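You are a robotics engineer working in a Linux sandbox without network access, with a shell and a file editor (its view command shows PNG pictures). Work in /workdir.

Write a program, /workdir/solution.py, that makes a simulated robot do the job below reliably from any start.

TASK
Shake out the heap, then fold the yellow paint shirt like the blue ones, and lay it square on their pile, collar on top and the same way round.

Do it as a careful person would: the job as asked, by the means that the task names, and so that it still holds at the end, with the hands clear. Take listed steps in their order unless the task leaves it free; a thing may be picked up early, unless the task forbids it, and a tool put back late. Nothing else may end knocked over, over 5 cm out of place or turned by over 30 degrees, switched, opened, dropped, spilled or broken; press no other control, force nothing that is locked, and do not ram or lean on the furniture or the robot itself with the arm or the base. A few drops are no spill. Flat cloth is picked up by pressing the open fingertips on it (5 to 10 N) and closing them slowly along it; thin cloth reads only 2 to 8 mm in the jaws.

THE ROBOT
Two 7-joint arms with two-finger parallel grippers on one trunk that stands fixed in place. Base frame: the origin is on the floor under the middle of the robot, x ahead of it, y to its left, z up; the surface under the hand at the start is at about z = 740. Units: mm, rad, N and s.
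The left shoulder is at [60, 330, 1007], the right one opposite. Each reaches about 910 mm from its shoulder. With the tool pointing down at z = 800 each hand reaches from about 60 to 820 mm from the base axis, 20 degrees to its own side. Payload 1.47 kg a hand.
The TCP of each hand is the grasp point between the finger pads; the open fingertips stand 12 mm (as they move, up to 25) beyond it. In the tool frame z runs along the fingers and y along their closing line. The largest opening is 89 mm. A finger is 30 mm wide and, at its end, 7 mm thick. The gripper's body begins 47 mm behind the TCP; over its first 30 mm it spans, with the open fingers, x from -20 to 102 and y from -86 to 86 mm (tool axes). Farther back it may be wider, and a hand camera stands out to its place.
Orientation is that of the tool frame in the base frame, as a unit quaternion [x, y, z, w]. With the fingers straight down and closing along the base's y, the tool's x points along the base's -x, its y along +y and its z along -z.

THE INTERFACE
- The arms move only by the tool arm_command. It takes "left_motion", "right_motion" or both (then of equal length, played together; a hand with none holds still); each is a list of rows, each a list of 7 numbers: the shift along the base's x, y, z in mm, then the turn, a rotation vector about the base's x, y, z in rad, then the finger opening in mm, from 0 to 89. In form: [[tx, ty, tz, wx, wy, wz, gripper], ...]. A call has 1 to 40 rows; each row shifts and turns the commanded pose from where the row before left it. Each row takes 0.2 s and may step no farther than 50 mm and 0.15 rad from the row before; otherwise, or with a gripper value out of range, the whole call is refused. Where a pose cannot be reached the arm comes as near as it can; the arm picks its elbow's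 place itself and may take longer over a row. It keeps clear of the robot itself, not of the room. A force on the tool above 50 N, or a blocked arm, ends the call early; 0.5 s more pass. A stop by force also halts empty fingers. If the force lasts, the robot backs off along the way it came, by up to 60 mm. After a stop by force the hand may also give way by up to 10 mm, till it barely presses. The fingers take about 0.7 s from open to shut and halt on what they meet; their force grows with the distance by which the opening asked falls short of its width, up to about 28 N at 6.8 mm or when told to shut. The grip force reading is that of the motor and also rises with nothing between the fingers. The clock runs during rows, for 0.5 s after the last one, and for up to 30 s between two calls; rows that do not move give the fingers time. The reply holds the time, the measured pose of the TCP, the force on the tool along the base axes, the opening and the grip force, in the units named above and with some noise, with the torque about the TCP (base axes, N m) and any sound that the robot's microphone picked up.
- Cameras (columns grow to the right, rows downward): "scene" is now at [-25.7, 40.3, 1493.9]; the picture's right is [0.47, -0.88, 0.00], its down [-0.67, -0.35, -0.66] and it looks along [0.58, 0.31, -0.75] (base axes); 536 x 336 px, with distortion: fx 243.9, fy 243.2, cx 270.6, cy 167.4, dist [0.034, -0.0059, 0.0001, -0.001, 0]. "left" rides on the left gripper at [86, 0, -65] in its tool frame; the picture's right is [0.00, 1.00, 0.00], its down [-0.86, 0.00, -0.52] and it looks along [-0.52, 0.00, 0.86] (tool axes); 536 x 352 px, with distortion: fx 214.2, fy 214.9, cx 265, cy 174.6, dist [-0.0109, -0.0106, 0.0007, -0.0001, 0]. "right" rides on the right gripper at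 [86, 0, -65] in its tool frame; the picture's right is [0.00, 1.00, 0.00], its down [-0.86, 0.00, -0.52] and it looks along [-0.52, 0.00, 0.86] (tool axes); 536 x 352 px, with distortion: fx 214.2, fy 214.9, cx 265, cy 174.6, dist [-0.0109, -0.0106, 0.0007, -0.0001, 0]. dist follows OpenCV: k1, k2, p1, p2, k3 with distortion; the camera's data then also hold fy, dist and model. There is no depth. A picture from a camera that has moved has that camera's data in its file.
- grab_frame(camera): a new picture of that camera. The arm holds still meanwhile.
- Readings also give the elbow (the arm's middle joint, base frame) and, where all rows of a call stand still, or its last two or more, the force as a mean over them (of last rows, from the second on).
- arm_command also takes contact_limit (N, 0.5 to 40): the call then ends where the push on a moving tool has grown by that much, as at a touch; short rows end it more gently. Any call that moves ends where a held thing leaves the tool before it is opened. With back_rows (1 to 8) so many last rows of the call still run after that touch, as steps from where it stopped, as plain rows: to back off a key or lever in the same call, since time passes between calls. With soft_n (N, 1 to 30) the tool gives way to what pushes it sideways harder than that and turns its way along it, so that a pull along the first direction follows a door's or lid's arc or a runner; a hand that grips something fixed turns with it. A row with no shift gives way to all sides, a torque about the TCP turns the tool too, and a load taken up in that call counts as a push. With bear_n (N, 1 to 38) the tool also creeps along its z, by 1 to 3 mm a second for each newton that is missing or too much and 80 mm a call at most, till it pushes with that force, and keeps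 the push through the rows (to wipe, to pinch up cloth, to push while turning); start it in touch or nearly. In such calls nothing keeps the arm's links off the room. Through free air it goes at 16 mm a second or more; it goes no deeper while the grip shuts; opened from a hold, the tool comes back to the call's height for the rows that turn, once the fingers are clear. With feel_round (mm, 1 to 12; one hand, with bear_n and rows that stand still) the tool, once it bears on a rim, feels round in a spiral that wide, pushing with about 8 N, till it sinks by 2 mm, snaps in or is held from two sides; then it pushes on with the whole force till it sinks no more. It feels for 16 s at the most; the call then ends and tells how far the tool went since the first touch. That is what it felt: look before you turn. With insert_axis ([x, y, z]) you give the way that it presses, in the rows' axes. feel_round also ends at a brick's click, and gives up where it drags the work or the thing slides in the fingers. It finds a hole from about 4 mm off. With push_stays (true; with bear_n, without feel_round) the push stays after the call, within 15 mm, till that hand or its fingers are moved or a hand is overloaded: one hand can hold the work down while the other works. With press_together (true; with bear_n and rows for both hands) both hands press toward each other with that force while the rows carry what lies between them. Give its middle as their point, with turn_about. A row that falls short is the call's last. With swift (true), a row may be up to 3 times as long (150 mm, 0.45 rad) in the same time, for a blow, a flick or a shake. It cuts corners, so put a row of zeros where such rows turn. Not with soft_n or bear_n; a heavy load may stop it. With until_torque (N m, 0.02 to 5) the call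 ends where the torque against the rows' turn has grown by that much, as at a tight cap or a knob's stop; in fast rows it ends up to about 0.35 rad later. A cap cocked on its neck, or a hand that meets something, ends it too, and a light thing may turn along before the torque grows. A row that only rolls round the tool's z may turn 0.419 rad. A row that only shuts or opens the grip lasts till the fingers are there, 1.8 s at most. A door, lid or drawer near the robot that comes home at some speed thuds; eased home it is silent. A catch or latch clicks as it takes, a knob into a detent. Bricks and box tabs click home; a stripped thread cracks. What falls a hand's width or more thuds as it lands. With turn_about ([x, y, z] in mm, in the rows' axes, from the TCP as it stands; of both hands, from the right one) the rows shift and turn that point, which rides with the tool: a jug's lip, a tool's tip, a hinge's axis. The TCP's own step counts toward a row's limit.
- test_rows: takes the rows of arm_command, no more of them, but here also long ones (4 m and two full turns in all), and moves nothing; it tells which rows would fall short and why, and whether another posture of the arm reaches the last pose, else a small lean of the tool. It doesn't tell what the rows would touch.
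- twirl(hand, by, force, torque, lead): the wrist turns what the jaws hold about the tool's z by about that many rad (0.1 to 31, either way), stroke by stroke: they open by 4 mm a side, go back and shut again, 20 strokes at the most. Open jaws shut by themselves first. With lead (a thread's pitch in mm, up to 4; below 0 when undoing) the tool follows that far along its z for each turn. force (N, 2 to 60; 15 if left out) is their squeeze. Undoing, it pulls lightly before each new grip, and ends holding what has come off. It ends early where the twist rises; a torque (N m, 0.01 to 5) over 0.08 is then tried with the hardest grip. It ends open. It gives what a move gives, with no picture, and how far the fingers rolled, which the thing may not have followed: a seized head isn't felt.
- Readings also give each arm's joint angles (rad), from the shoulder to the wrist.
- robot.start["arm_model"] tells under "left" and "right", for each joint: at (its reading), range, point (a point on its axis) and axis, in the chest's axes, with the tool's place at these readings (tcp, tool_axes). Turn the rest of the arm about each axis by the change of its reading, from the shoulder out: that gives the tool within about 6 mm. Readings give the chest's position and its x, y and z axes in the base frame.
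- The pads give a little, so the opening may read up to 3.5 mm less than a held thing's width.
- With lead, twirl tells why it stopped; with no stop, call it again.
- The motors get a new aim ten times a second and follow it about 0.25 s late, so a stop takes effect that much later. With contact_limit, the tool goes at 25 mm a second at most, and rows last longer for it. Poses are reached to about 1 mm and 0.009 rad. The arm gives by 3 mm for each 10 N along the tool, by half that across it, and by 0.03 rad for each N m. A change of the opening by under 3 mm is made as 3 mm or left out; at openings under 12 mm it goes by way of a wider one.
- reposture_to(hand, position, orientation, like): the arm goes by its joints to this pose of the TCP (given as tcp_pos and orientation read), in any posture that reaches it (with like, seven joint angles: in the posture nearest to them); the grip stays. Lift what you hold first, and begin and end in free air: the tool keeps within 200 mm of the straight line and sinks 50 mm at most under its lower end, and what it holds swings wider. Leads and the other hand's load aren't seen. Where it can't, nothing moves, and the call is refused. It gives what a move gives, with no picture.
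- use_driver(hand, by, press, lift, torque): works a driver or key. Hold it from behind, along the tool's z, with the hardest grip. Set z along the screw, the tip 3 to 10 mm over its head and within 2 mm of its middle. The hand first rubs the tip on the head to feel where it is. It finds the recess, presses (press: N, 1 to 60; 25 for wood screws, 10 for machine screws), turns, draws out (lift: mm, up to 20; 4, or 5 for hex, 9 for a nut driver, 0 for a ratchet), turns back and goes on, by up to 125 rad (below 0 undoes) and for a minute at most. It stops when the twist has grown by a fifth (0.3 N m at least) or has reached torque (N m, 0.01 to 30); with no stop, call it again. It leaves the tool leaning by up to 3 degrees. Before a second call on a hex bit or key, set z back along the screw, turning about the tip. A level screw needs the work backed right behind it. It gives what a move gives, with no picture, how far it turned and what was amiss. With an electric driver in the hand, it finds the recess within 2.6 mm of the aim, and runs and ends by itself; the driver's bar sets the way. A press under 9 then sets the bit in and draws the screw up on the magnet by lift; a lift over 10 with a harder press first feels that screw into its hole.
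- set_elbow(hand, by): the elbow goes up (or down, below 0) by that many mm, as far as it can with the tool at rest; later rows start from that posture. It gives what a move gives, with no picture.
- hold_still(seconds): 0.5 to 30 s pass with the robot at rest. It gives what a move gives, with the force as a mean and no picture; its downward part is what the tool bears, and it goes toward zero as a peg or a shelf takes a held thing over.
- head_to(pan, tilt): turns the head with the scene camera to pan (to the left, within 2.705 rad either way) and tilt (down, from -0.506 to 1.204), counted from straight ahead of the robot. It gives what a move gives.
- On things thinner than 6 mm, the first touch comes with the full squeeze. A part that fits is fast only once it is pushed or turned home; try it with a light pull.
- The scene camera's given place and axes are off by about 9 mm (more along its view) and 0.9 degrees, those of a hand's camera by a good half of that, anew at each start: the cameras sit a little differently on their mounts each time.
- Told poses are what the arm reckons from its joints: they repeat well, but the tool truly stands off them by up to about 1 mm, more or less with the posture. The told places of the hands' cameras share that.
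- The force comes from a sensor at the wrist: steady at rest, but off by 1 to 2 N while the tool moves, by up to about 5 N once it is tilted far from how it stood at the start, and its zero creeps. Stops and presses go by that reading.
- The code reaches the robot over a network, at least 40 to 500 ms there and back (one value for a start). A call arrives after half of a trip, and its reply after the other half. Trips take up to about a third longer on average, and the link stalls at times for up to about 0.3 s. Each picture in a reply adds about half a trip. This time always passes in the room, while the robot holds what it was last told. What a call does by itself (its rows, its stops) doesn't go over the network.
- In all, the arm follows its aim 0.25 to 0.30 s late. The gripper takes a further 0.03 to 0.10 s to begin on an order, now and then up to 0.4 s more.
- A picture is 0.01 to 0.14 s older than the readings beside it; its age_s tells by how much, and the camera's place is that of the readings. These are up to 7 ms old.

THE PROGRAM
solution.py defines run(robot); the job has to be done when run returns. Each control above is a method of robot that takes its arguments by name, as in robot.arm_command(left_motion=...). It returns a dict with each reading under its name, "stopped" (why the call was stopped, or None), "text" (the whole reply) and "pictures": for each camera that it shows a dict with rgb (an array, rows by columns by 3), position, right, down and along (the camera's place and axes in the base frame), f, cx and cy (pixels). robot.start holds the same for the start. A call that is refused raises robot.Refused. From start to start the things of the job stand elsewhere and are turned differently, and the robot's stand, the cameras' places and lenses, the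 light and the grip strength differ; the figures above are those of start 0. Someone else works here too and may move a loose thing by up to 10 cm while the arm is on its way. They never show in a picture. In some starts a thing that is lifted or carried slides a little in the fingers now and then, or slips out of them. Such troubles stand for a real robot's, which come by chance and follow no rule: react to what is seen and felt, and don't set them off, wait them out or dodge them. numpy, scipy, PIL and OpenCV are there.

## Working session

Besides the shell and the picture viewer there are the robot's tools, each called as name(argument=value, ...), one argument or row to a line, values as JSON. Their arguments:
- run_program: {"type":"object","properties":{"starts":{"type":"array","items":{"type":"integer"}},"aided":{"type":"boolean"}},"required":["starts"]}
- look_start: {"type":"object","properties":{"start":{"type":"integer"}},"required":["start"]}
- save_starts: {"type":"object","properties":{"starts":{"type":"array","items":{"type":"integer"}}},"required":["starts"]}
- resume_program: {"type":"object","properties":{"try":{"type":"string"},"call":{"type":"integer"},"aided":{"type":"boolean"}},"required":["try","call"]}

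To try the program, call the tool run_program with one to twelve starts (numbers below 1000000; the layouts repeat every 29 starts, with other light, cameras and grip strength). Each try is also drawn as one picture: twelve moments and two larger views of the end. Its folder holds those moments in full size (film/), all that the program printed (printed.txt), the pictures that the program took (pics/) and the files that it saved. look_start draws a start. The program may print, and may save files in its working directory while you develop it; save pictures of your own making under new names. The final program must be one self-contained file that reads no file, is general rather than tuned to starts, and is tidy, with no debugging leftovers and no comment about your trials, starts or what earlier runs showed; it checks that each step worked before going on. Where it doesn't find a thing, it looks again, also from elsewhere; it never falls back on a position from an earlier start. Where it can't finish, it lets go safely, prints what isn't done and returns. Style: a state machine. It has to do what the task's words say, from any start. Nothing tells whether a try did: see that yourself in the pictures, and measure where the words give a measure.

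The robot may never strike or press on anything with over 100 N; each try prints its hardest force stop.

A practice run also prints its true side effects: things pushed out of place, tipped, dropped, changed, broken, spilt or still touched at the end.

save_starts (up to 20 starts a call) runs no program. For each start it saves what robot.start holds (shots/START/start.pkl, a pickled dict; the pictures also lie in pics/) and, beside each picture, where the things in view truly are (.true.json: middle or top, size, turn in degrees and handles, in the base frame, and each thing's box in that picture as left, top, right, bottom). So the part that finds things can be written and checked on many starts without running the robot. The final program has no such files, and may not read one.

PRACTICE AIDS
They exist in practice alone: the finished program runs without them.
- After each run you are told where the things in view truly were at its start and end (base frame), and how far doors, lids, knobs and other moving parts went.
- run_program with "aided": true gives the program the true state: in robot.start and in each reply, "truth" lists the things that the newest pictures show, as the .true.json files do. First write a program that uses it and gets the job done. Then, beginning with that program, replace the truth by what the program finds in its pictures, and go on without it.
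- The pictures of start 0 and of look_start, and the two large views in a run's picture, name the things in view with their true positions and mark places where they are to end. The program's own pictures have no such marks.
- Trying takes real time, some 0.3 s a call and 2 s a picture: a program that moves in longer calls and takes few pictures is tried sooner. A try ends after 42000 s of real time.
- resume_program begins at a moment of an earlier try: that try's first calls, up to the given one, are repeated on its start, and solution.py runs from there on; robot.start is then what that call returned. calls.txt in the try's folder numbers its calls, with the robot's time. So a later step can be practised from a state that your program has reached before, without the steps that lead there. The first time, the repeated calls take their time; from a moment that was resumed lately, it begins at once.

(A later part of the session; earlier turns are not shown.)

```bash
cd /workdir; mkdir -p dev; cat > dev/a.py <<'E'
import pickle, json, numpy as np, cv2
for s in range(29):
    d=pickle.load(open(f'shots/{s}/start.pkl','rb'))
    th={}
    for c in ('scene','left','right'):
        for t in json.load(open(f'shots/{s}/pics/000_{c}.true.json'))['things']:
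            th[(t['name'],tuple(t['centre']))]=t
    print(s,'L',d['left_tcp_pos'],'R',d['right_tcp_pos'],d['head pan, tilt'])
    for k,t in th.items():
        print('    ',k,{a:b for a,b in t.items() if a in('size','yaw','foot_top_z','top_z','lies_open')})
for cam in ('scene','left','right'):
  for k in range(0,29,12):
    ims=[]
    for s in range(k,k+12):
        if s<29:
            im=pickle.load(open(f'shots/{s}/start.pkl','rb'))['pictures'][cam]['rgb'][:,:,::-1].copy()
            cv2.putText(im,str(s),(5,25),0,0.8,(0,0,255),2)
        else: im=im*0
        ims.append(im)
    cv2.imwrite(f'dev/m_{cam}_{k}.png',np.vstack([np.hstack(ims[i:i+3]) for i in range(0,12,3)]))
E
python3 dev/a.py
```

```text
0 L [385.6, 478.2, 1111.1] R [461.2, 41.8, 1020.2] [0.485, 0.855]
     ('yellow paint shirt', (528.0, 429.0, 772.0)) {'top_z': 851.0, 'lies_open': 0.2}
     ('folded paint shirt', (397.0, 31.0, 771.0)) {'size': [189.0, 229.0, 21.0], 'yaw': -97.0, 'foot_top_z': [761.0, 782.0]}
     ('folded paint shirt', (407.0, 28.0, 750.0)) {'size': [189.0, 229.0, 21.0], 'yaw': -99.0, 'foot_top_z': [738.0, 762.0]}
     ('shirt basket', (741.0, 3.0, 782.0)) {'size': [300.0, 230.0, 85.0], 'yaw': -178.0, 'foot_top_z': [740.0, 825.0]}
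1 L [357.6, 553.8, 1033.4] R [387.7, 54.7, 1091.7] [0.606, 0.871]
     ('yellow paint shirt', (472.0, 361.0, 772.0)) {'top_z': 851.0, 'lies_open': 0.2}
     ('folded paint shirt', (361.0, 66.0, 771.0)) {'size': [189.0, 229.0, 21.0], 'yaw': -78.0, 'foot_top_z': [761.0, 782.0]}
     ('thick pin', (364.0, 785.0, 774.0)) {'size': [12.0, 12.0, 61.0], 'yaw': 90.0, 'foot_top_z': [744.0, 805.0]}
     ('thick pin', (325.0, 786.0, 774.0)) {'size': [12.0, 12.0, 61.0], 'yaw': 90.0, 'foot_top_z': [744.0, 805.0]}
     ('thin pin', (286.0, 785.0, 774.0)) {'size': [12.0, 12.0, 61.0], 'yaw': 90.0, 'foot_top_z': [744.0, 805.0]}
     ('folded paint shirt', (371.0, 78.0, 750.0)) {'size': [189.0, 229.0, 21.0], 'yaw': -80.0, 'foot_top_z': [738.0, 762.0]}
     ('thin pin', (365.0, 826.0, 774.0)) {'size': [12.0, 12.0, 61.0], 'yaw': 90.0, 'foot_top_z': [744.0, 805.0]}
     ('thin pin', (405.0, 826.0, 774.0)) {'size': [12.0, 12.0, 61.0], 'yaw': 90.0, 'foot_top_z': [744.0, 805.0]}
     ('thick pin', (285.0, 826.0, 774.0)) {'size': [12.0, 12.0, 61.0], 'yaw': 90.0, 'foot_top_z': [744.0, 805.0]}
     ('pin block', (345.0, 805.0, 753.0)) {'size': [72.0, 152.0, 26.0], 'yaw': -90.0, 'foot_top_z': [740.0, 766.0]}
     ('guide peg', (324.0, 825.0, 765.0)) {'size': [16.0, 16.0, 43.0], 'yaw': 90.0, 'foot_top_z': [744.0, 787.0]}
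     ('clamp knob', (485.0, 805.0, 749.0)) {'size': [32.0, 32.0, 18.0], 'yaw': 90.0, 'foot_top_z': [740.0, 758.0]}
2 L [288.2, 432.4, 1040.6] R [390.4, 31.9, 1050.9] [0.461, 0.853]
     ('yellow paint shirt', (522.0, 361.0, 772.0)) {'top_z': 851.0, 'lies_open': 0.2}
     ('folded paint shirt', (393.0, -2.0, 771.0)) {'size': [189.0, 229.0, 21.0], 'yaw': -88.0, 'foot_top_z': [761.0, 782.0]}
     ('folded paint shirt', (403.0, 3.0, 750.0)) {'size': [189.0, 229.0, 21.0], 'yaw': -91.0, 'foot_top_z': [738.0, 762.0]}
     ('thin pin', (336.0, 785.0, 774.0)) {'size': [12.0, 12.0, 61.0], 'yaw': 90.0, 'foot_top_z': [744.0, 805.0]}
     ('thick pin', (375.0, 786.0, 774.0)) {'size': [12.0, 12.0, 61.0], 'yaw': 90.0, 'foot_top_z': [744.0, 805.0]}
3 L [385.4, 511.4, 1016.8] R [386.6, 62.2, 1096.1] [0.503, 0.831]
     ('yellow paint shirt', (572.0, 361.0, 772.0)) {'top_z': 851.0, 'lies_open': 0.2}
     ('folded paint shirt', (474.0, 57.0, 771.0)) {'size': [189.0, 229.0, 21.0], 'yaw': -91.0, 'foot_top_z': [761.0, 782.0]}
     ('thin pin', (386.0, 785.0, 774.0)) {'size': [12.0, 12.0, 61.0], 'yaw': 90.0, 'foot_top_z': [744.0, 805.0]}
     ('folded paint shirt', (484.0, 59.0, 750.0)) {'size': [189.0, 229.0, 21.0], 'yaw': -94.0, 'foot_top_z': [738.0, 762.0]}
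     ('thick pin', (425.0, 786.0, 774.0)) {'size': [12.0, 12.0, 61.0], 'yaw': 90.0, 'foot_top_z': [744.0, 805.0]}
     ('thick pin', (464.0, 785.0, 774.0)) {'size': [12.0, 12.0, 61.0], 'yaw': 90.0, 'foot_top_z': [744.0, 805.0]}
     ('thick pin', (385.0, 826.0, 774.0)) {'size': [12.0, 12.0, 61.0], 'yaw': 90.0, 'foot_top_z': [744.0, 805.0]}
     ('thin pin', (465.0, 826.0, 774.0)) {'size': [12.0, 12.0, 61.0], 'yaw': 90.0, 'foot_top_z': [744.0, 805.0]}
     ('guide peg', (424.0, 825.0, 765.0)) {'size': [16.0, 16.0, 43.0], 'yaw': 90.0, 'foot_top_z': [744.0, 787.0]}
     ('pin block', (445.0, 805.0, 753.0)) {'size': [72.0, 152.0, 26.0], 'yaw': -90.0, 'foot_top_z': [740.0, 766.0]}
     ('thin pin', (505.0, 826.0, 774.0)) {'size': [12.0, 12.0, 61.0], 'yaw': 90.0, 'foot_top_z': [744.0, 805.0]}
     ('clamp knob', (585.0, 805.0, 749.0)) {'size': [32.0, 32.0, 18.0], 'yaw': 90.0, 'foot_top_z': [740.0, 758.0]}
4 L [369.9, 523.2, 1094.1] R [526.0, 1.1, 1014.5] [0.548, 0.878]
     ('yellow paint shirt', (472.0, 411.0, 772.0)) {'top_z': 851.0, 'lies_open': 0.2}
     ('folded paint shirt', (370.0, 17.0, 771.0)) {'size': [189.0, 229.0, 21.0], 'yaw': -92.0, 'foot_top_z': [761.0, 782.0]}
     ('shirt basket', (690.0, -5.0, 782.0)) {'size': [300.0, 230.0, 85.0], 'yaw': -180.0, 'foot_top_z': [740.0, 825.0]}
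     ('folded paint shirt', (380.0, 18.0, 750.0)) {'size': [189.0, 229.0, 21.0], 'yaw': -95.0, 'foot_top_z': [738.0, 762.0]}
     ('thick pin', (364.0, 835.0, 774.0)) {'size': [12.0, 12.0, 61.0], 'yaw': 90.0, 'foot_top_z': [744.0, 805.0]}
     ('thin pin', (286.0, 835.0, 774.0)) {'size': [12.0, 12.0, 61.0], 'yaw': 90.0, 'foot_top_z': [744.0, 805.0]}
     ('thick pin', (325.0, 836.0, 774.0)) {'size': [12.0, 12.0, 61.0], 'yaw': 90.0, 'foot_top_z': [744.0, 805.0]}
5 L [387.2, 485.5, 1069.6] R [387.1, 58.1, 1060.2] [0.511, 0.853]
     ('yellow paint shirt', (522.0, 411.0, 772.0)) {'top_z': 851.0, 'lies_open': 0.2}
     ('folded paint shirt', (407.0, 17.0, 771.0)) {'size': [189.0, 229.0, 21.0], 'yaw': -84.0, 'foot_top_z': [761.0, 782.0]}
     ('folded paint shirt', (419.0, 26.0, 750.0)) {'size': [189.0, 229.0, 21.0], 'yaw': -87.0, 'foot_top_z': [738.0, 762.0]}
     ('thin pin', (336.0, 835.0, 774.0)) {'size': [12.0, 12.0, 61.0], 'yaw': 90.0, 'foot_top_z': [744.0, 805.0]}
     ('thick pin', (414.0, 835.0, 774.0)) {'size': [12.0, 12.0, 61.0], 'yaw': 90.0, 'foot_top_z': [744.0, 805.0]}
6 L [369.2, 460.1, 1112.5] R [520.8, 29.4, 1017.1] [0.445, 0.894]
     ('yellow paint shirt', (472.0, 311.0, 772.0)) {'top_z': 851.0, 'lies_open': 0.2}
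     ('folded paint shirt', (351.0, -77.0, 771.0)) {'size': [189.0, 229.0, 21.0], 'yaw': -84.0, 'foot_top_z': [761.0, 782.0]}
     ('folded paint shirt', (362.0, -68.0, 750.0)) {'size': [189.0, 229.0, 21.0], 'yaw': -86.0, 'foot_top_z': [738.0, 762.0]}
     ('shirt basket', (690.0, -105.0, 782.0)) {'size': [300.0, 230.0, 85.0], 'yaw': 180.0, 'foot_top_z': [740.0, 825.0]}
     ('thick pin', (364.0, 735.0, 774.0)) {'size': [12.0, 12.0, 61.0], 'yaw': 90.0, 'foot_top_z': [744.0, 805.0]}
     ('thin pin', (286.0, 735.0, 774.0)) {'size': [12.0, 12.0, 61.0], 'yaw': 90.0, 'foot_top_z': [744.0, 805.0]}
     ('thick pin', (325.0, 736.0, 774.0)) {'size': [12.0, 12.0, 61.0], 'yaw': 90.0, 'foot_top_z': [744.0, 805.0]}
     ('thin pin', (365.0, 776.0, 774.0)) {'size': [12.0, 12.0, 61.0], 'yaw': 90.0, 'foot_top_z': [744.0, 805.0]}
7 L [386.4, 511.5, 1110.0] R [455.5, 82.6, 1005.2] [0.51, 0.871]
     ('yellow paint shirt', (478.0, 429.0, 772.0)) {'top_z': 851.0, 'lies_open': 0.2}
     ('folded paint shirt', (361.0, 88.0, 771.0)) {'size': [189.0, 229.0, 21.0], 'yaw': -92.0, 'foot_top_z': [761.0, 782.0]}
     ('folded paint shirt', (371.0, 89.0, 750.0)) {'size': [189.0, 229.0, 21.0], 'yaw': -95.0, 'foot_top_z': [738.0, 762.0]}
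     ('shirt basket', (695.0, 27.0, 782.0)) {'size': [300.0, 230.0, 85.0], 'yaw': 179.0, 'foot_top_z': [740.0, 825.0]}
8 L [370.2, 385.1, 1093.1] R [384.6, 74.9, 1087.5] [0.511, 0.857]
     ('yellow paint shirt', (522.0, 411.0, 772.0)) {'top_z': 851.0, 'lies_open': 0.2}
     ('folded paint shirt', (397.0, 61.0, 771.0)) {'size': [189.0, 229.0, 21.0], 'yaw': -85.0, 'foot_top_z': [761.0, 782.0]}
     ('folded paint shirt', (409.0, 69.0, 750.0)) {'size': [189.0, 229.0, 21.0], 'yaw': -87.0, 'foot_top_z': [738.0, 762.0]}
9 L [337.9, 416.3, 1112.1] R [387.3, 58.2, 1112.4] [0.382, 0.806]
     ('yellow paint shirt', (622.0, 361.0, 772.0)) {'top_z': 851.0, 'lies_open': 0.2}
     ('folded paint shirt', (513.0, -38.0, 771.0)) {'size': [189.0, 229.0, 21.0], 'yaw': -98.0, 'foot_top_z': [761.0, 782.0]}
     ('folded paint shirt', (523.0, -41.0, 750.0)) {'size': [189.0, 229.0, 21.0], 'yaw': -101.0, 'foot_top_z': [738.0, 762.0]}
10 L [412.1, 490.5, 1024.3] R [389.6, 40.8, 1096.1] [0.628, 0.843]
     ('yellow paint shirt', (478.0, 429.0, 772.0)) {'top_z': 851.0, 'lies_open': 0.2}
     ('folded paint shirt', (382.0, 15.0, 771.0)) {'size': [189.0, 229.0, 21.0], 'yaw': -87.0, 'foot_top_z': [761.0, 782.0]}
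     ('folded paint shirt', (394.0, 20.0, 750.0)) {'size': [189.0, 229.0, 21.0], 'yaw': -90.0, 'foot_top_z': [738.0, 762.0]}
     ('thick pin', (364.0, 835.0, 774.0)) {'size': [12.0, 12.0, 61.0], 'yaw': 90.0, 'foot_top_z': [744.0, 805.0]}
     ('thick pin', (325.0, 836.0, 774.0)) {'size': [12.0, 12.0, 61.0], 'yaw': 90.0, 'foot_top_z': [744.0, 805.0]}
     ('thin pin', (286.0, 835.0, 774.0)) {'size': [12.0, 12.0, 61.0], 'yaw': 90.0, 'foot_top_z': [744.0, 805.0]}
     ('thin pin', (405.0, 876.0, 774.0)) {'size': [12.0, 12.0, 61.0], 'yaw': 90.0, 'foot_top_z': [744.0, 805.0]}
11 L [306.0, 383.6, 1002.7] R [387.7, 53.7, 1083.0] [0.405, 0.833]
     ('yellow paint shirt', (578.0, 379.0, 772.0)) {'top_z': 851.0, 'lies_open': 0.2}
     ('folded paint shirt', (449.0, 5.0, 771.0)) {'size': [189.0, 229.0, 21.0], 'yaw': -84.0, 'foot_top_z': [761.0, 782.0]}
     ('folded paint shirt', (461.0, 14.0, 750.0)) {'size': [189.0, 229.0, 21.0], 'yaw': -87.0, 'foot_top_z': [738.0, 762.0]}
12 L [428.6, 506.0, 1040.0] R [456.1, 77.6, 1045.6] [0.658, 0.848]
     ('yellow paint shirt', (478.0, 429.0, 772.0)) {'top_z': 851.0, 'lies_open': 0.2}
     ('folded paint shirt', (365.0, 35.0, 771.0)) {'size': [189.0, 229.0, 21.0], 'yaw': -74.0, 'foot_top_z': [761.0, 782.0]}
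     ('folded paint shirt', (374.0, 47.0, 750.0)) {'size': [189.0, 229.0, 21.0], 'yaw': -76.0, 'foot_top_z': [738.0, 762.0]}
     ('shirt basket', (689.0, 40.0, 782.0)) {'size': [300.0, 230.0, 85.0], 'yaw': -179.0, 'foot_top_z': [740.0, 825.0]}
     ('thick pin', (364.0, 835.0, 774.0)) {'size': [12.0, 12.0, 61.0], 'yaw': 90.0, 'foot_top_z': [744.0, 805.0]}
     ('thick pin', (325.0, 836.0, 774.0)) {'size': [12.0, 12.0, 61.0], 'yaw': 90.0, 'foot_top_z': [744.0, 805.0]}
     ('thin pin', (286.0, 835.0, 774.0)) {'size': [12.0, 12.0, 61.0], 'yaw': 90.0, 'foot_top_z': [744.0, 805.0]}
     ('thin pin', (405.0, 876.0, 774.0)) {'size': [12.0, 12.0, 61.0], 'yaw': 90.0, 'foot_top_z': [744.0, 805.0]}
     ('thin pin', (365.0, 876.0, 774.0)) {'size': [12.0, 12.0, 61.0], 'yaw': 90.0, 'foot_top_z': [744.0, 805.0]}
13 L [374.9, 395.7, 1090.4] R [462.8, 19.4, 1083.7] [0.644, 0.871]
     ('yellow paint shirt', (522.0, 411.0, 772.0)) {'top_z': 851.0, 'lies_open': 0.2}
     ('folded paint shirt', (418.0, 31.0, 771.0)) {'size': [189.0, 229.0, 21.0], 'yaw': -99.0, 'foot_top_z': [761.0, 782.0]}
     ('folded paint shirt', (428.0, 27.0, 750.0)) {'size': [189.0, 229.0, 21.0], 'yaw': -101.0, 'foot_top_z': [738.0, 762.0]}
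     ('shirt basket', (740.0, -5.0, 782.0)) {'size': [300.0, 230.0, 85.0], 'yaw': -180.0, 'foot_top_z': [740.0, 825.0]}
14 L [382.5, 533.3, 1071.1] R [388.5, 50.4, 1106.2] [0.733, 0.955]
     ('yellow paint shirt', (522.0, 411.0, 772.0)) {'top_z': 851.0, 'lies_open': 0.2}
     ('folded paint shirt', (425.0, 120.0, 771.0)) {'size': [189.0, 229.0, 21.0], 'yaw': -92.0, 'foot_top_z': [761.0, 782.0]}
     ('folded paint shirt', (435.0, 121.0, 750.0)) {'size': [189.0, 229.0, 21.0], 'yaw': -95.0, 'foot_top_z': [738.0, 762.0]}
     ('thin pin', (336.0, 835.0, 774.0)) {'size': [12.0, 12.0, 61.0], 'yaw': 90.0, 'foot_top_z': [744.0, 805.0]}
     ('thick pin', (375.0, 836.0, 774.0)) {'size': [12.0, 12.0, 61.0], 'yaw': 90.0, 'foot_top_z': [744.0, 805.0]}
     ('thick pin', (414.0, 835.0, 774.0)) {'size': [12.0, 12.0, 61.0], 'yaw': 90.0, 'foot_top_z': [744.0, 805.0]}
     ('thin pin', (415.0, 876.0, 774.0)) {'size': [12.0, 12.0, 61.0], 'yaw': 90.0, 'foot_top_z': [744.0, 805.0]}
     ('thin pin', (455.0, 876.0, 774.0)) {'size': [12.0, 12.0, 61.0], 'yaw': 90.0, 'foot_top_z': [744.0, 805.0]}
     ('thick pin', (335.0, 876.0, 774.0)) {'size': [12.0, 12.0, 61.0], 'yaw': 90.0, 'foot_top_z': [744.0, 805.0]}
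15 L [417.1, 486.8, 1039.3] R [388.5, 49.1, 1106.3] [0.815, 0.878]
     ('yellow paint shirt', (522.0, 411.0, 772.0)) {'top_z': 851.0, 'lies_open': 0.2}
     ('folded paint shirt', (422.0, 42.0, 771.0)) {'size': [189.0, 229.0, 21.0], 'yaw': -87.0, 'foot_top_z': [761.0, 782.0]}
     ('folded paint shirt', (434.0, 48.0, 750.0)) {'size': [189.0, 229.0, 21.0], 'yaw': -89.0, 'foot_top_z': [738.0, 762.0]}
     ('thick pin', (414.0, 835.0, 774.0)) {'size': [12.0, 12.0, 61.0], 'yaw': 90.0, 'foot_top_z': [744.0, 805.0]}
     ('thick pin', (375.0, 836.0, 774.0)) {'size': [12.0, 12.0, 61.0], 'yaw': 90.0, 'foot_top_z': [744.0, 805.0]}
     ('thin pin', (336.0, 835.0, 774.0)) {'size': [12.0, 12.0, 61.0], 'yaw': 90.0, 'foot_top_z': [744.0, 805.0]}
16 L [380.1, 472.0, 1076.3] R [462.7, 11.9, 1108.7] [0.449, 0.824]
     ('yellow paint shirt', (572.0, 311.0, 772.0)) {'top_z': 851.0, 'lies_open': 0.2}
     ('folded paint shirt', (457.0, -79.0, 771.0)) {'size': [189.0, 229.0, 21.0], 'yaw': -80.0, 'foot_top_z': [761.0, 782.0]}
     ('folded paint shirt', (467.0, -67.0, 750.0)) {'size': [189.0, 229.0, 21.0], 'yaw': -82.0, 'foot_top_z': [738.0, 762.0]}
     ('thin pin', (386.0, 735.0, 774.0)) {'size': [12.0, 12.0, 61.0], 'yaw': 90.0, 'foot_top_z': [744.0, 805.0]}
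     ('thick pin', (425.0, 736.0, 774.0)) {'size': [12.0, 12.0, 61.0], 'yaw': 90.0, 'foot_top_z': [744.0, 805.0]}
     ('thick pin', (464.0, 735.0, 774.0)) {'size': [12.0, 12.0, 61.0], 'yaw': 90.0, 'foot_top_z': [744.0, 805.0]}
     ('thick pin', (385.0, 776.0, 774.0)) {'size': [12.0, 12.0, 61.0], 'yaw': 90.0, 'foot_top_z': [744.0, 805.0]}
     ('thin pin', (465.0, 776.0, 774.0)) {'size': [12.0, 12.0, 61.0], 'yaw': 90.0, 'foot_top_z': [744.0, 805.0]}
     ('guide peg', (424.0, 775.0, 765.0)) {'size': [16.0, 16.0, 43.0], 'yaw': 90.0, 'foot_top_z': [744.0, 787.0]}
     ('thin pin', (505.0, 776.0, 774.0)) {'size': [12.0, 12.0, 61.0], 'yaw': 90.0, 'foot_top_z': [744.0, 805.0]}
     ('pin block', (445.0, 755.0, 753.0)) {'size': [72.0, 152.0, 26.0], 'yaw': -90.0, 'foot_top_z': [740.0, 766.0]}
17 L [396.1, 457.4, 1059.9] R [386.8, 60.4, 1086.7] [1.0, 0.784]
     ('yellow paint shirt', (478.0, 429.0, 772.0)) {'top_z': 851.0, 'lies_open': 0.2}
     ('folded paint shirt', (360.0, 92.0, 771.0)) {'size': [189.0, 229.0, 21.0], 'yaw': -81.0, 'foot_top_z': [761.0, 782.0]}
     ('folded paint shirt', (371.0, 103.0, 750.0)) {'size': [189.0, 229.0, 21.0], 'yaw': -84.0, 'foot_top_z': [738.0, 762.0]}
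     ('shirt basket', (686.0, 6.0, 782.0)) {'size': [300.0, 230.0, 85.0], 'yaw': -180.0, 'foot_top_z': [740.0, 825.0]}
18 L [401.2, 499.6, 1068.3] R [462.8, 15.0, 1039.5] [0.705, 0.906]
     ('yellow paint shirt', (522.0, 411.0, 772.0)) {'top_z': 851.0, 'lies_open': 0.2}
     ('folded paint shirt', (418.0, 61.0, 771.0)) {'size': [189.0, 229.0, 21.0], 'yaw': -97.0, 'foot_top_z': [761.0, 782.0]}
     ('folded paint shirt', (428.0, 57.0, 750.0)) {'size': [189.0, 229.0, 21.0], 'yaw': -99.0, 'foot_top_z': [738.0, 762.0]}
     ('shirt basket', (743.0, 9.0, 782.0)) {'size': [300.0, 230.0, 85.0], 'yaw': -179.0, 'foot_top_z': [740.0, 825.0]}
     ('thin pin', (336.0, 835.0, 774.0)) {'size': [12.0, 12.0, 61.0], 'yaw': 90.0, 'foot_top_z': [744.0, 805.0]}
     ('thick pin', (414.0, 835.0, 774.0)) {'size': [12.0, 12.0, 61.0], 'yaw': 90.0, 'foot_top_z': [744.0, 805.0]}
     ('thick pin', (375.0, 836.0, 774.0)) {'size': [12.0, 12.0, 61.0], 'yaw': 90.0, 'foot_top_z': [744.0, 805.0]}
19 L [417.3, 486.5, 1039.9] R [390.7, 26.2, 1073.6] [0.623, 0.935]
     ('yellow paint shirt', (578.0, 379.0, 772.0)) {'top_z': 851.0, 'lies_open': 0.2}
     ('folded paint shirt', (466.0, -38.0, 771.0)) {'size': [189.0, 229.0, 21.0], 'yaw': -97.0, 'foot_top_z': [761.0, 782.0]}
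     ('folded paint shirt', (476.0, -42.0, 750.0)) {'size': [189.0, 229.0, 21.0], 'yaw': -99.0, 'foot_top_z': [738.0, 762.0]}
     ('thin pin', (386.0, 785.0, 774.0)) {'size': [12.0, 12.0, 61.0], 'yaw': 90.0, 'foot_top_z': [744.0, 805.0]}
     ('thick pin', (425.0, 786.0, 774.0)) {'size': [12.0, 12.0, 61.0], 'yaw': 90.0, 'foot_top_z': [744.0, 805.0]}
     ('thick pin', (464.0, 785.0, 774.0)) {'size': [12.0, 12.0, 61.0], 'yaw': 90.0, 'foot_top_z': [744.0, 805.0]}
     ('thin pin', (465.0, 826.0, 774.0)) {'size': [12.0, 12.0, 61.0], 'yaw': 90.0, 'foot_top_z': [744.0, 805.0]}
     ('thick pin', (385.0, 826.0, 774.0)) {'size': [12.0, 12.0, 61.0], 'yaw': 90.0, 'foot_top_z': [744.0, 805.0]}
     ('thin pin', (505.0, 826.0, 774.0)) {'size': [12.0, 12.0, 61.0], 'yaw': 90.0, 'foot_top_z': [744.0, 805.0]}
     ('pin block', (445.0, 805.0, 753.0)) {'size': [72.0, 152.0, 26.0], 'yaw': -90.0, 'foot_top_z': [740.0, 766.0]}
     ('guide peg', (424.0, 825.0, 765.0)) {'size': [16.0, 16.0, 43.0], 'yaw': 90.0, 'foot_top_z': [744.0, 787.0]}
20 L [426.5, 473.6, 1079.7] R [389.5, 37.3, 1084.6] [0.593, 0.838]
     ('yellow paint shirt', (528.0, 379.0, 772.0)) {'top_z': 851.0, 'lies_open': 0.2}
     ('folded paint shirt', (412.0, -4.0, 771.0)) {'size': [189.0, 229.0, 21.0], 'yaw': -86.0, 'foot_top_z': [761.0, 782.0]}
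     ('folded paint shirt', (424.0, 2.0, 750.0)) {'size': [189.0, 229.0, 21.0], 'yaw': -89.0, 'foot_top_z': [738.0, 762.0]}
     ('thick pin', (414.0, 785.0, 774.0)) {'size': [12.0, 12.0, 61.0], 'yaw': 90.0, 'foot_top_z': [744.0, 805.0]}
     ('thick pin', (375.0, 786.0, 774.0)) {'size': [12.0, 12.0, 61.0], 'yaw': 90.0, 'foot_top_z': [744.0, 805.0]}
     ('thin pin', (336.0, 785.0, 774.0)) {'size': [12.0, 12.0, 61.0], 'yaw': 90.0, 'foot_top_z': [744.0, 805.0]}
21 L [398.8, 501.6, 1107.0] R [462.8, 12.1, 1048.6] [0.705, 0.976]
     ('yellow paint shirt', (578.0, 379.0, 772.0)) {'top_z': 851.0, 'lies_open': 0.2}
     ('folded paint shirt', (477.0, -24.0, 771.0)) {'size': [189.0, 229.0, 21.0], 'yaw': -87.0, 'foot_top_z': [761.0, 782.0]}
     ('folded paint shirt', (489.0, -18.0, 750.0)) {'size': [189.0, 229.0, 21.0], 'yaw': -89.0, 'foot_top_z': [738.0, 762.0]}
     ('thin pin', (386.0, 785.0, 774.0)) {'size': [12.0, 12.0, 61.0], 'yaw': 90.0, 'foot_top_z': [744.0, 805.0]}
     ('thick pin', (425.0, 786.0, 774.0)) {'size': [12.0, 12.0, 61.0], 'yaw': 90.0, 'foot_top_z': [744.0, 805.0]}
     ('thick pin', (464.0, 785.0, 774.0)) {'size': [12.0, 12.0, 61.0], 'yaw': 90.0, 'foot_top_z': [744.0, 805.0]}
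     ('shirt basket', (787.0, -30.0, 782.0)) {'size': [300.0, 230.0, 85.0], 'yaw': -179.0, 'foot_top_z': [740.0, 825.0]}
22 L [319.8, 394.5, 1012.9] R [391.0, 29.0, 1098.5] [0.492, 0.89]
     ('yellow paint shirt', (472.0, 361.0, 772.0)) {'top_z': 851.0, 'lies_open': 0.2}
     ('folded paint shirt', (349.0, -25.0, 771.0)) {'size': [189.0, 229.0, 21.0], 'yaw': -97.0, 'foot_top_z': [761.0, 782.0]}
     ('folded paint shirt', (359.0, -28.0, 750.0)) {'size': [189.0, 229.0, 21.0], 'yaw': -99.0, 'foot_top_z': [738.0, 762.0]}
     ('thin pin', (286.0, 785.0, 774.0)) {'size': [12.0, 12.0, 61.0], 'yaw': 90.0, 'foot_top_z': [744.0, 805.0]}
23 L [376.4, 518.4, 1111.5] R [390.0, 33.8, 1078.8] [0.855, 0.967]
     ('yellow paint shirt', (528.0, 429.0, 772.0)) {'top_z': 851.0, 'lies_open': 0.2}
     ('folded paint shirt', (419.0, 89.0, 771.0)) {'size': [189.0, 229.0, 21.0], 'yaw': -76.0, 'foot_top_z': [761.0, 782.0]}
     ('folded paint shirt', (429.0, 101.0, 750.0)) {'size': [189.0, 229.0, 21.0], 'yaw': -79.0, 'foot_top_z': [738.0, 762.0]}
24 L [372.7, 407.8, 1098.4] R [461.9, 29.3, 1013.5] [0.464, 0.897]
     ('yellow paint shirt', (478.0, 329.0, 772.0)) {'top_z': 851.0, 'lies_open': 0.2}
     ('folded paint shirt', (355.0, -112.0, 771.0)) {'size': [189.0, 229.0, 21.0], 'yaw': -88.0, 'foot_top_z': [761.0, 782.0]}
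     ('folded paint shirt', (365.0, -107.0, 750.0)) {'size': [189.0, 229.0, 21.0], 'yaw': -91.0, 'foot_top_z': [738.0, 762.0]}
     ('shirt basket', (698.0, -69.0, 782.0)) {'size': [300.0, 230.0, 85.0], 'yaw': 179.0, 'foot_top_z': [740.0, 825.0]}
25 L [416.7, 495.4, 1093.0] R [387.4, 56.2, 1056.6] [0.55, 0.874]
     ('yellow paint shirt', (478.0, 379.0, 772.0)) {'top_z': 851.0, 'lies_open': 0.2}
     ('folded paint shirt', (351.0, -27.0, 771.0)) {'size': [189.0, 229.0, 21.0], 'yaw': -92.0, 'foot_top_z': [761.0, 782.0]}
     ('folded paint shirt', (361.0, -26.0, 750.0)) {'size': [189.0, 229.0, 21.0], 'yaw': -94.0, 'foot_top_z': [738.0, 762.0]}
     ('thick pin', (364.0, 785.0, 774.0)) {'size': [12.0, 12.0, 61.0], 'yaw': 90.0, 'foot_top_z': [744.0, 805.0]}
     ('thick pin', (325.0, 786.0, 774.0)) {'size': [12.0, 12.0, 61.0], 'yaw': 90.0, 'foot_top_z': [744.0, 805.0]}
     ('shirt basket', (690.0, -55.0, 782.0)) {'size': [300.0, 230.0, 85.0], 'yaw': -180.0, 'foot_top_z': [740.0, 825.0]}
     ('thin pin', (286.0, 785.0, 774.0)) {'size': [12.0, 12.0, 61.0], 'yaw': 90.0, 'foot_top_z': [744.0, 805.0]}
     ('thin pin', (405.0, 826.0, 774.0)) {'size': [12.0, 12.0, 61.0], 'yaw': 90.0, 'foot_top_z': [744.0, 805.0]}
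26 L [414.3, 488.5, 1102.5] R [387.9, 55.0, 1076.8] [0.696, 0.723]
     ('yellow paint shirt', (472.0, 411.0, 772.0)) {'top_z': 851.0, 'lies_open': 0.2}
     ('folded paint shirt', (369.0, 85.0, 771.0)) {'size': [189.0, 229.0, 21.0], 'yaw': -72.0, 'foot_top_z': [761.0, 782.0]}
     ('folded paint shirt', (378.0, 95.0, 750.0)) {'size': [189.0, 229.0, 21.0], 'yaw': -74.0, 'foot_top_z': [738.0, 762.0]}
     ('shirt basket', (697.0, 10.0, 782.0)) {'size': [300.0, 230.0, 85.0], 'yaw': 179.0, 'foot_top_z': [740.0, 825.0]}
27 L [344.8, 523.9, 1111.8] R [458.8, 59.9, 1036.4] [0.606, 0.857]
     ('yellow paint shirt', (522.0, 411.0, 772.0)) {'top_z': 851.0, 'lies_open': 0.2}
     ('folded paint shirt', (393.0, 72.0, 771.0)) {'size': [189.0, 229.0, 21.0], 'yaw': -90.0, 'foot_top_z': [761.0, 782.0]}
     ('folded paint shirt', (403.0, 75.0, 750.0)) {'size': [189.0, 229.0, 21.0], 'yaw': -93.0, 'foot_top_z': [738.0, 762.0]}
     ('shirt basket', (736.0, 32.0, 782.0)) {'size': [300.0, 230.0, 85.0], 'yaw': 180.0, 'foot_top_z': [740.0, 825.0]}
     ('thin pin', (336.0, 835.0, 774.0)) {'size': [12.0, 12.0, 61.0], 'yaw': 90.0, 'foot_top_z': [744.0, 805.0]}
28 L [382.9, 485.6, 1107.3] R [384.2, 75.4, 1110.8] [0.401, 0.867]
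     ('yellow paint shirt', (522.0, 311.0, 772.0)) {'top_z': 851.0, 'lies_open': 0.2}
     ('folded paint shirt', (385.0, -84.0, 771.0)) {'size': [189.0, 229.0, 21.0], 'yaw': -89.0, 'foot_top_z': [761.0, 782.0]}
     ('folded paint shirt', (395.0, -80.0, 750.0)) {'size': [189.0, 229.0, 21.0], 'yaw': -92.0, 'foot_top_z': [738.0, 762.0]}
     ('thin pin', (336.0, 735.0, 774.0)) {'size': [12.0, 12.0, 61.0], 'yaw': 90.0, 'foot_top_z': [744.0, 805.0]}
     ('thick pin', (375.0, 736.0, 774.0)) {'size': [12.0, 12.0, 61.0], 'yaw': 90.0, 'foot_top_z': [744.0, 805.0]}
     ('thick pin', (414.0, 735.0, 774.0)) {'size': [12.0, 12.0, 61.0], 'yaw': 90.0, 'foot_top_z': [744.0, 805.0]}
     ('thin pin', (415.0, 776.0, 774.0)) {'size': [12.0, 12.0, 61.0], 'yaw': 90.0, 'foot_top_z': [744.0, 805.0]}
     ('thin pin', (455.0, 776.0, 774.0)) {'size': [12.0, 12.0, 61.0], 'yaw': 90.0, 'foot_top_z': [744.0, 805.0]}
     ('thick pin', (335.0, 776.0, 774.0)) {'size': [12.0, 12.0, 61.0], 'yaw': 90.0, 'foot_top_z': [744.0, 805.0]}
     ('guide peg', (374.0, 775.0, 765.0)) {'size': [16.0, 16.0, 43.0], 'yaw': 90.0, 'foot_top_z': [744.0, 787.0]}
     ('pin block', (395.0, 755.0, 753.0)) {'size': [72.0, 152.0, 26.0], 'yaw': -90.0, 'foot_top_z': [740.0, 766.0]}
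```

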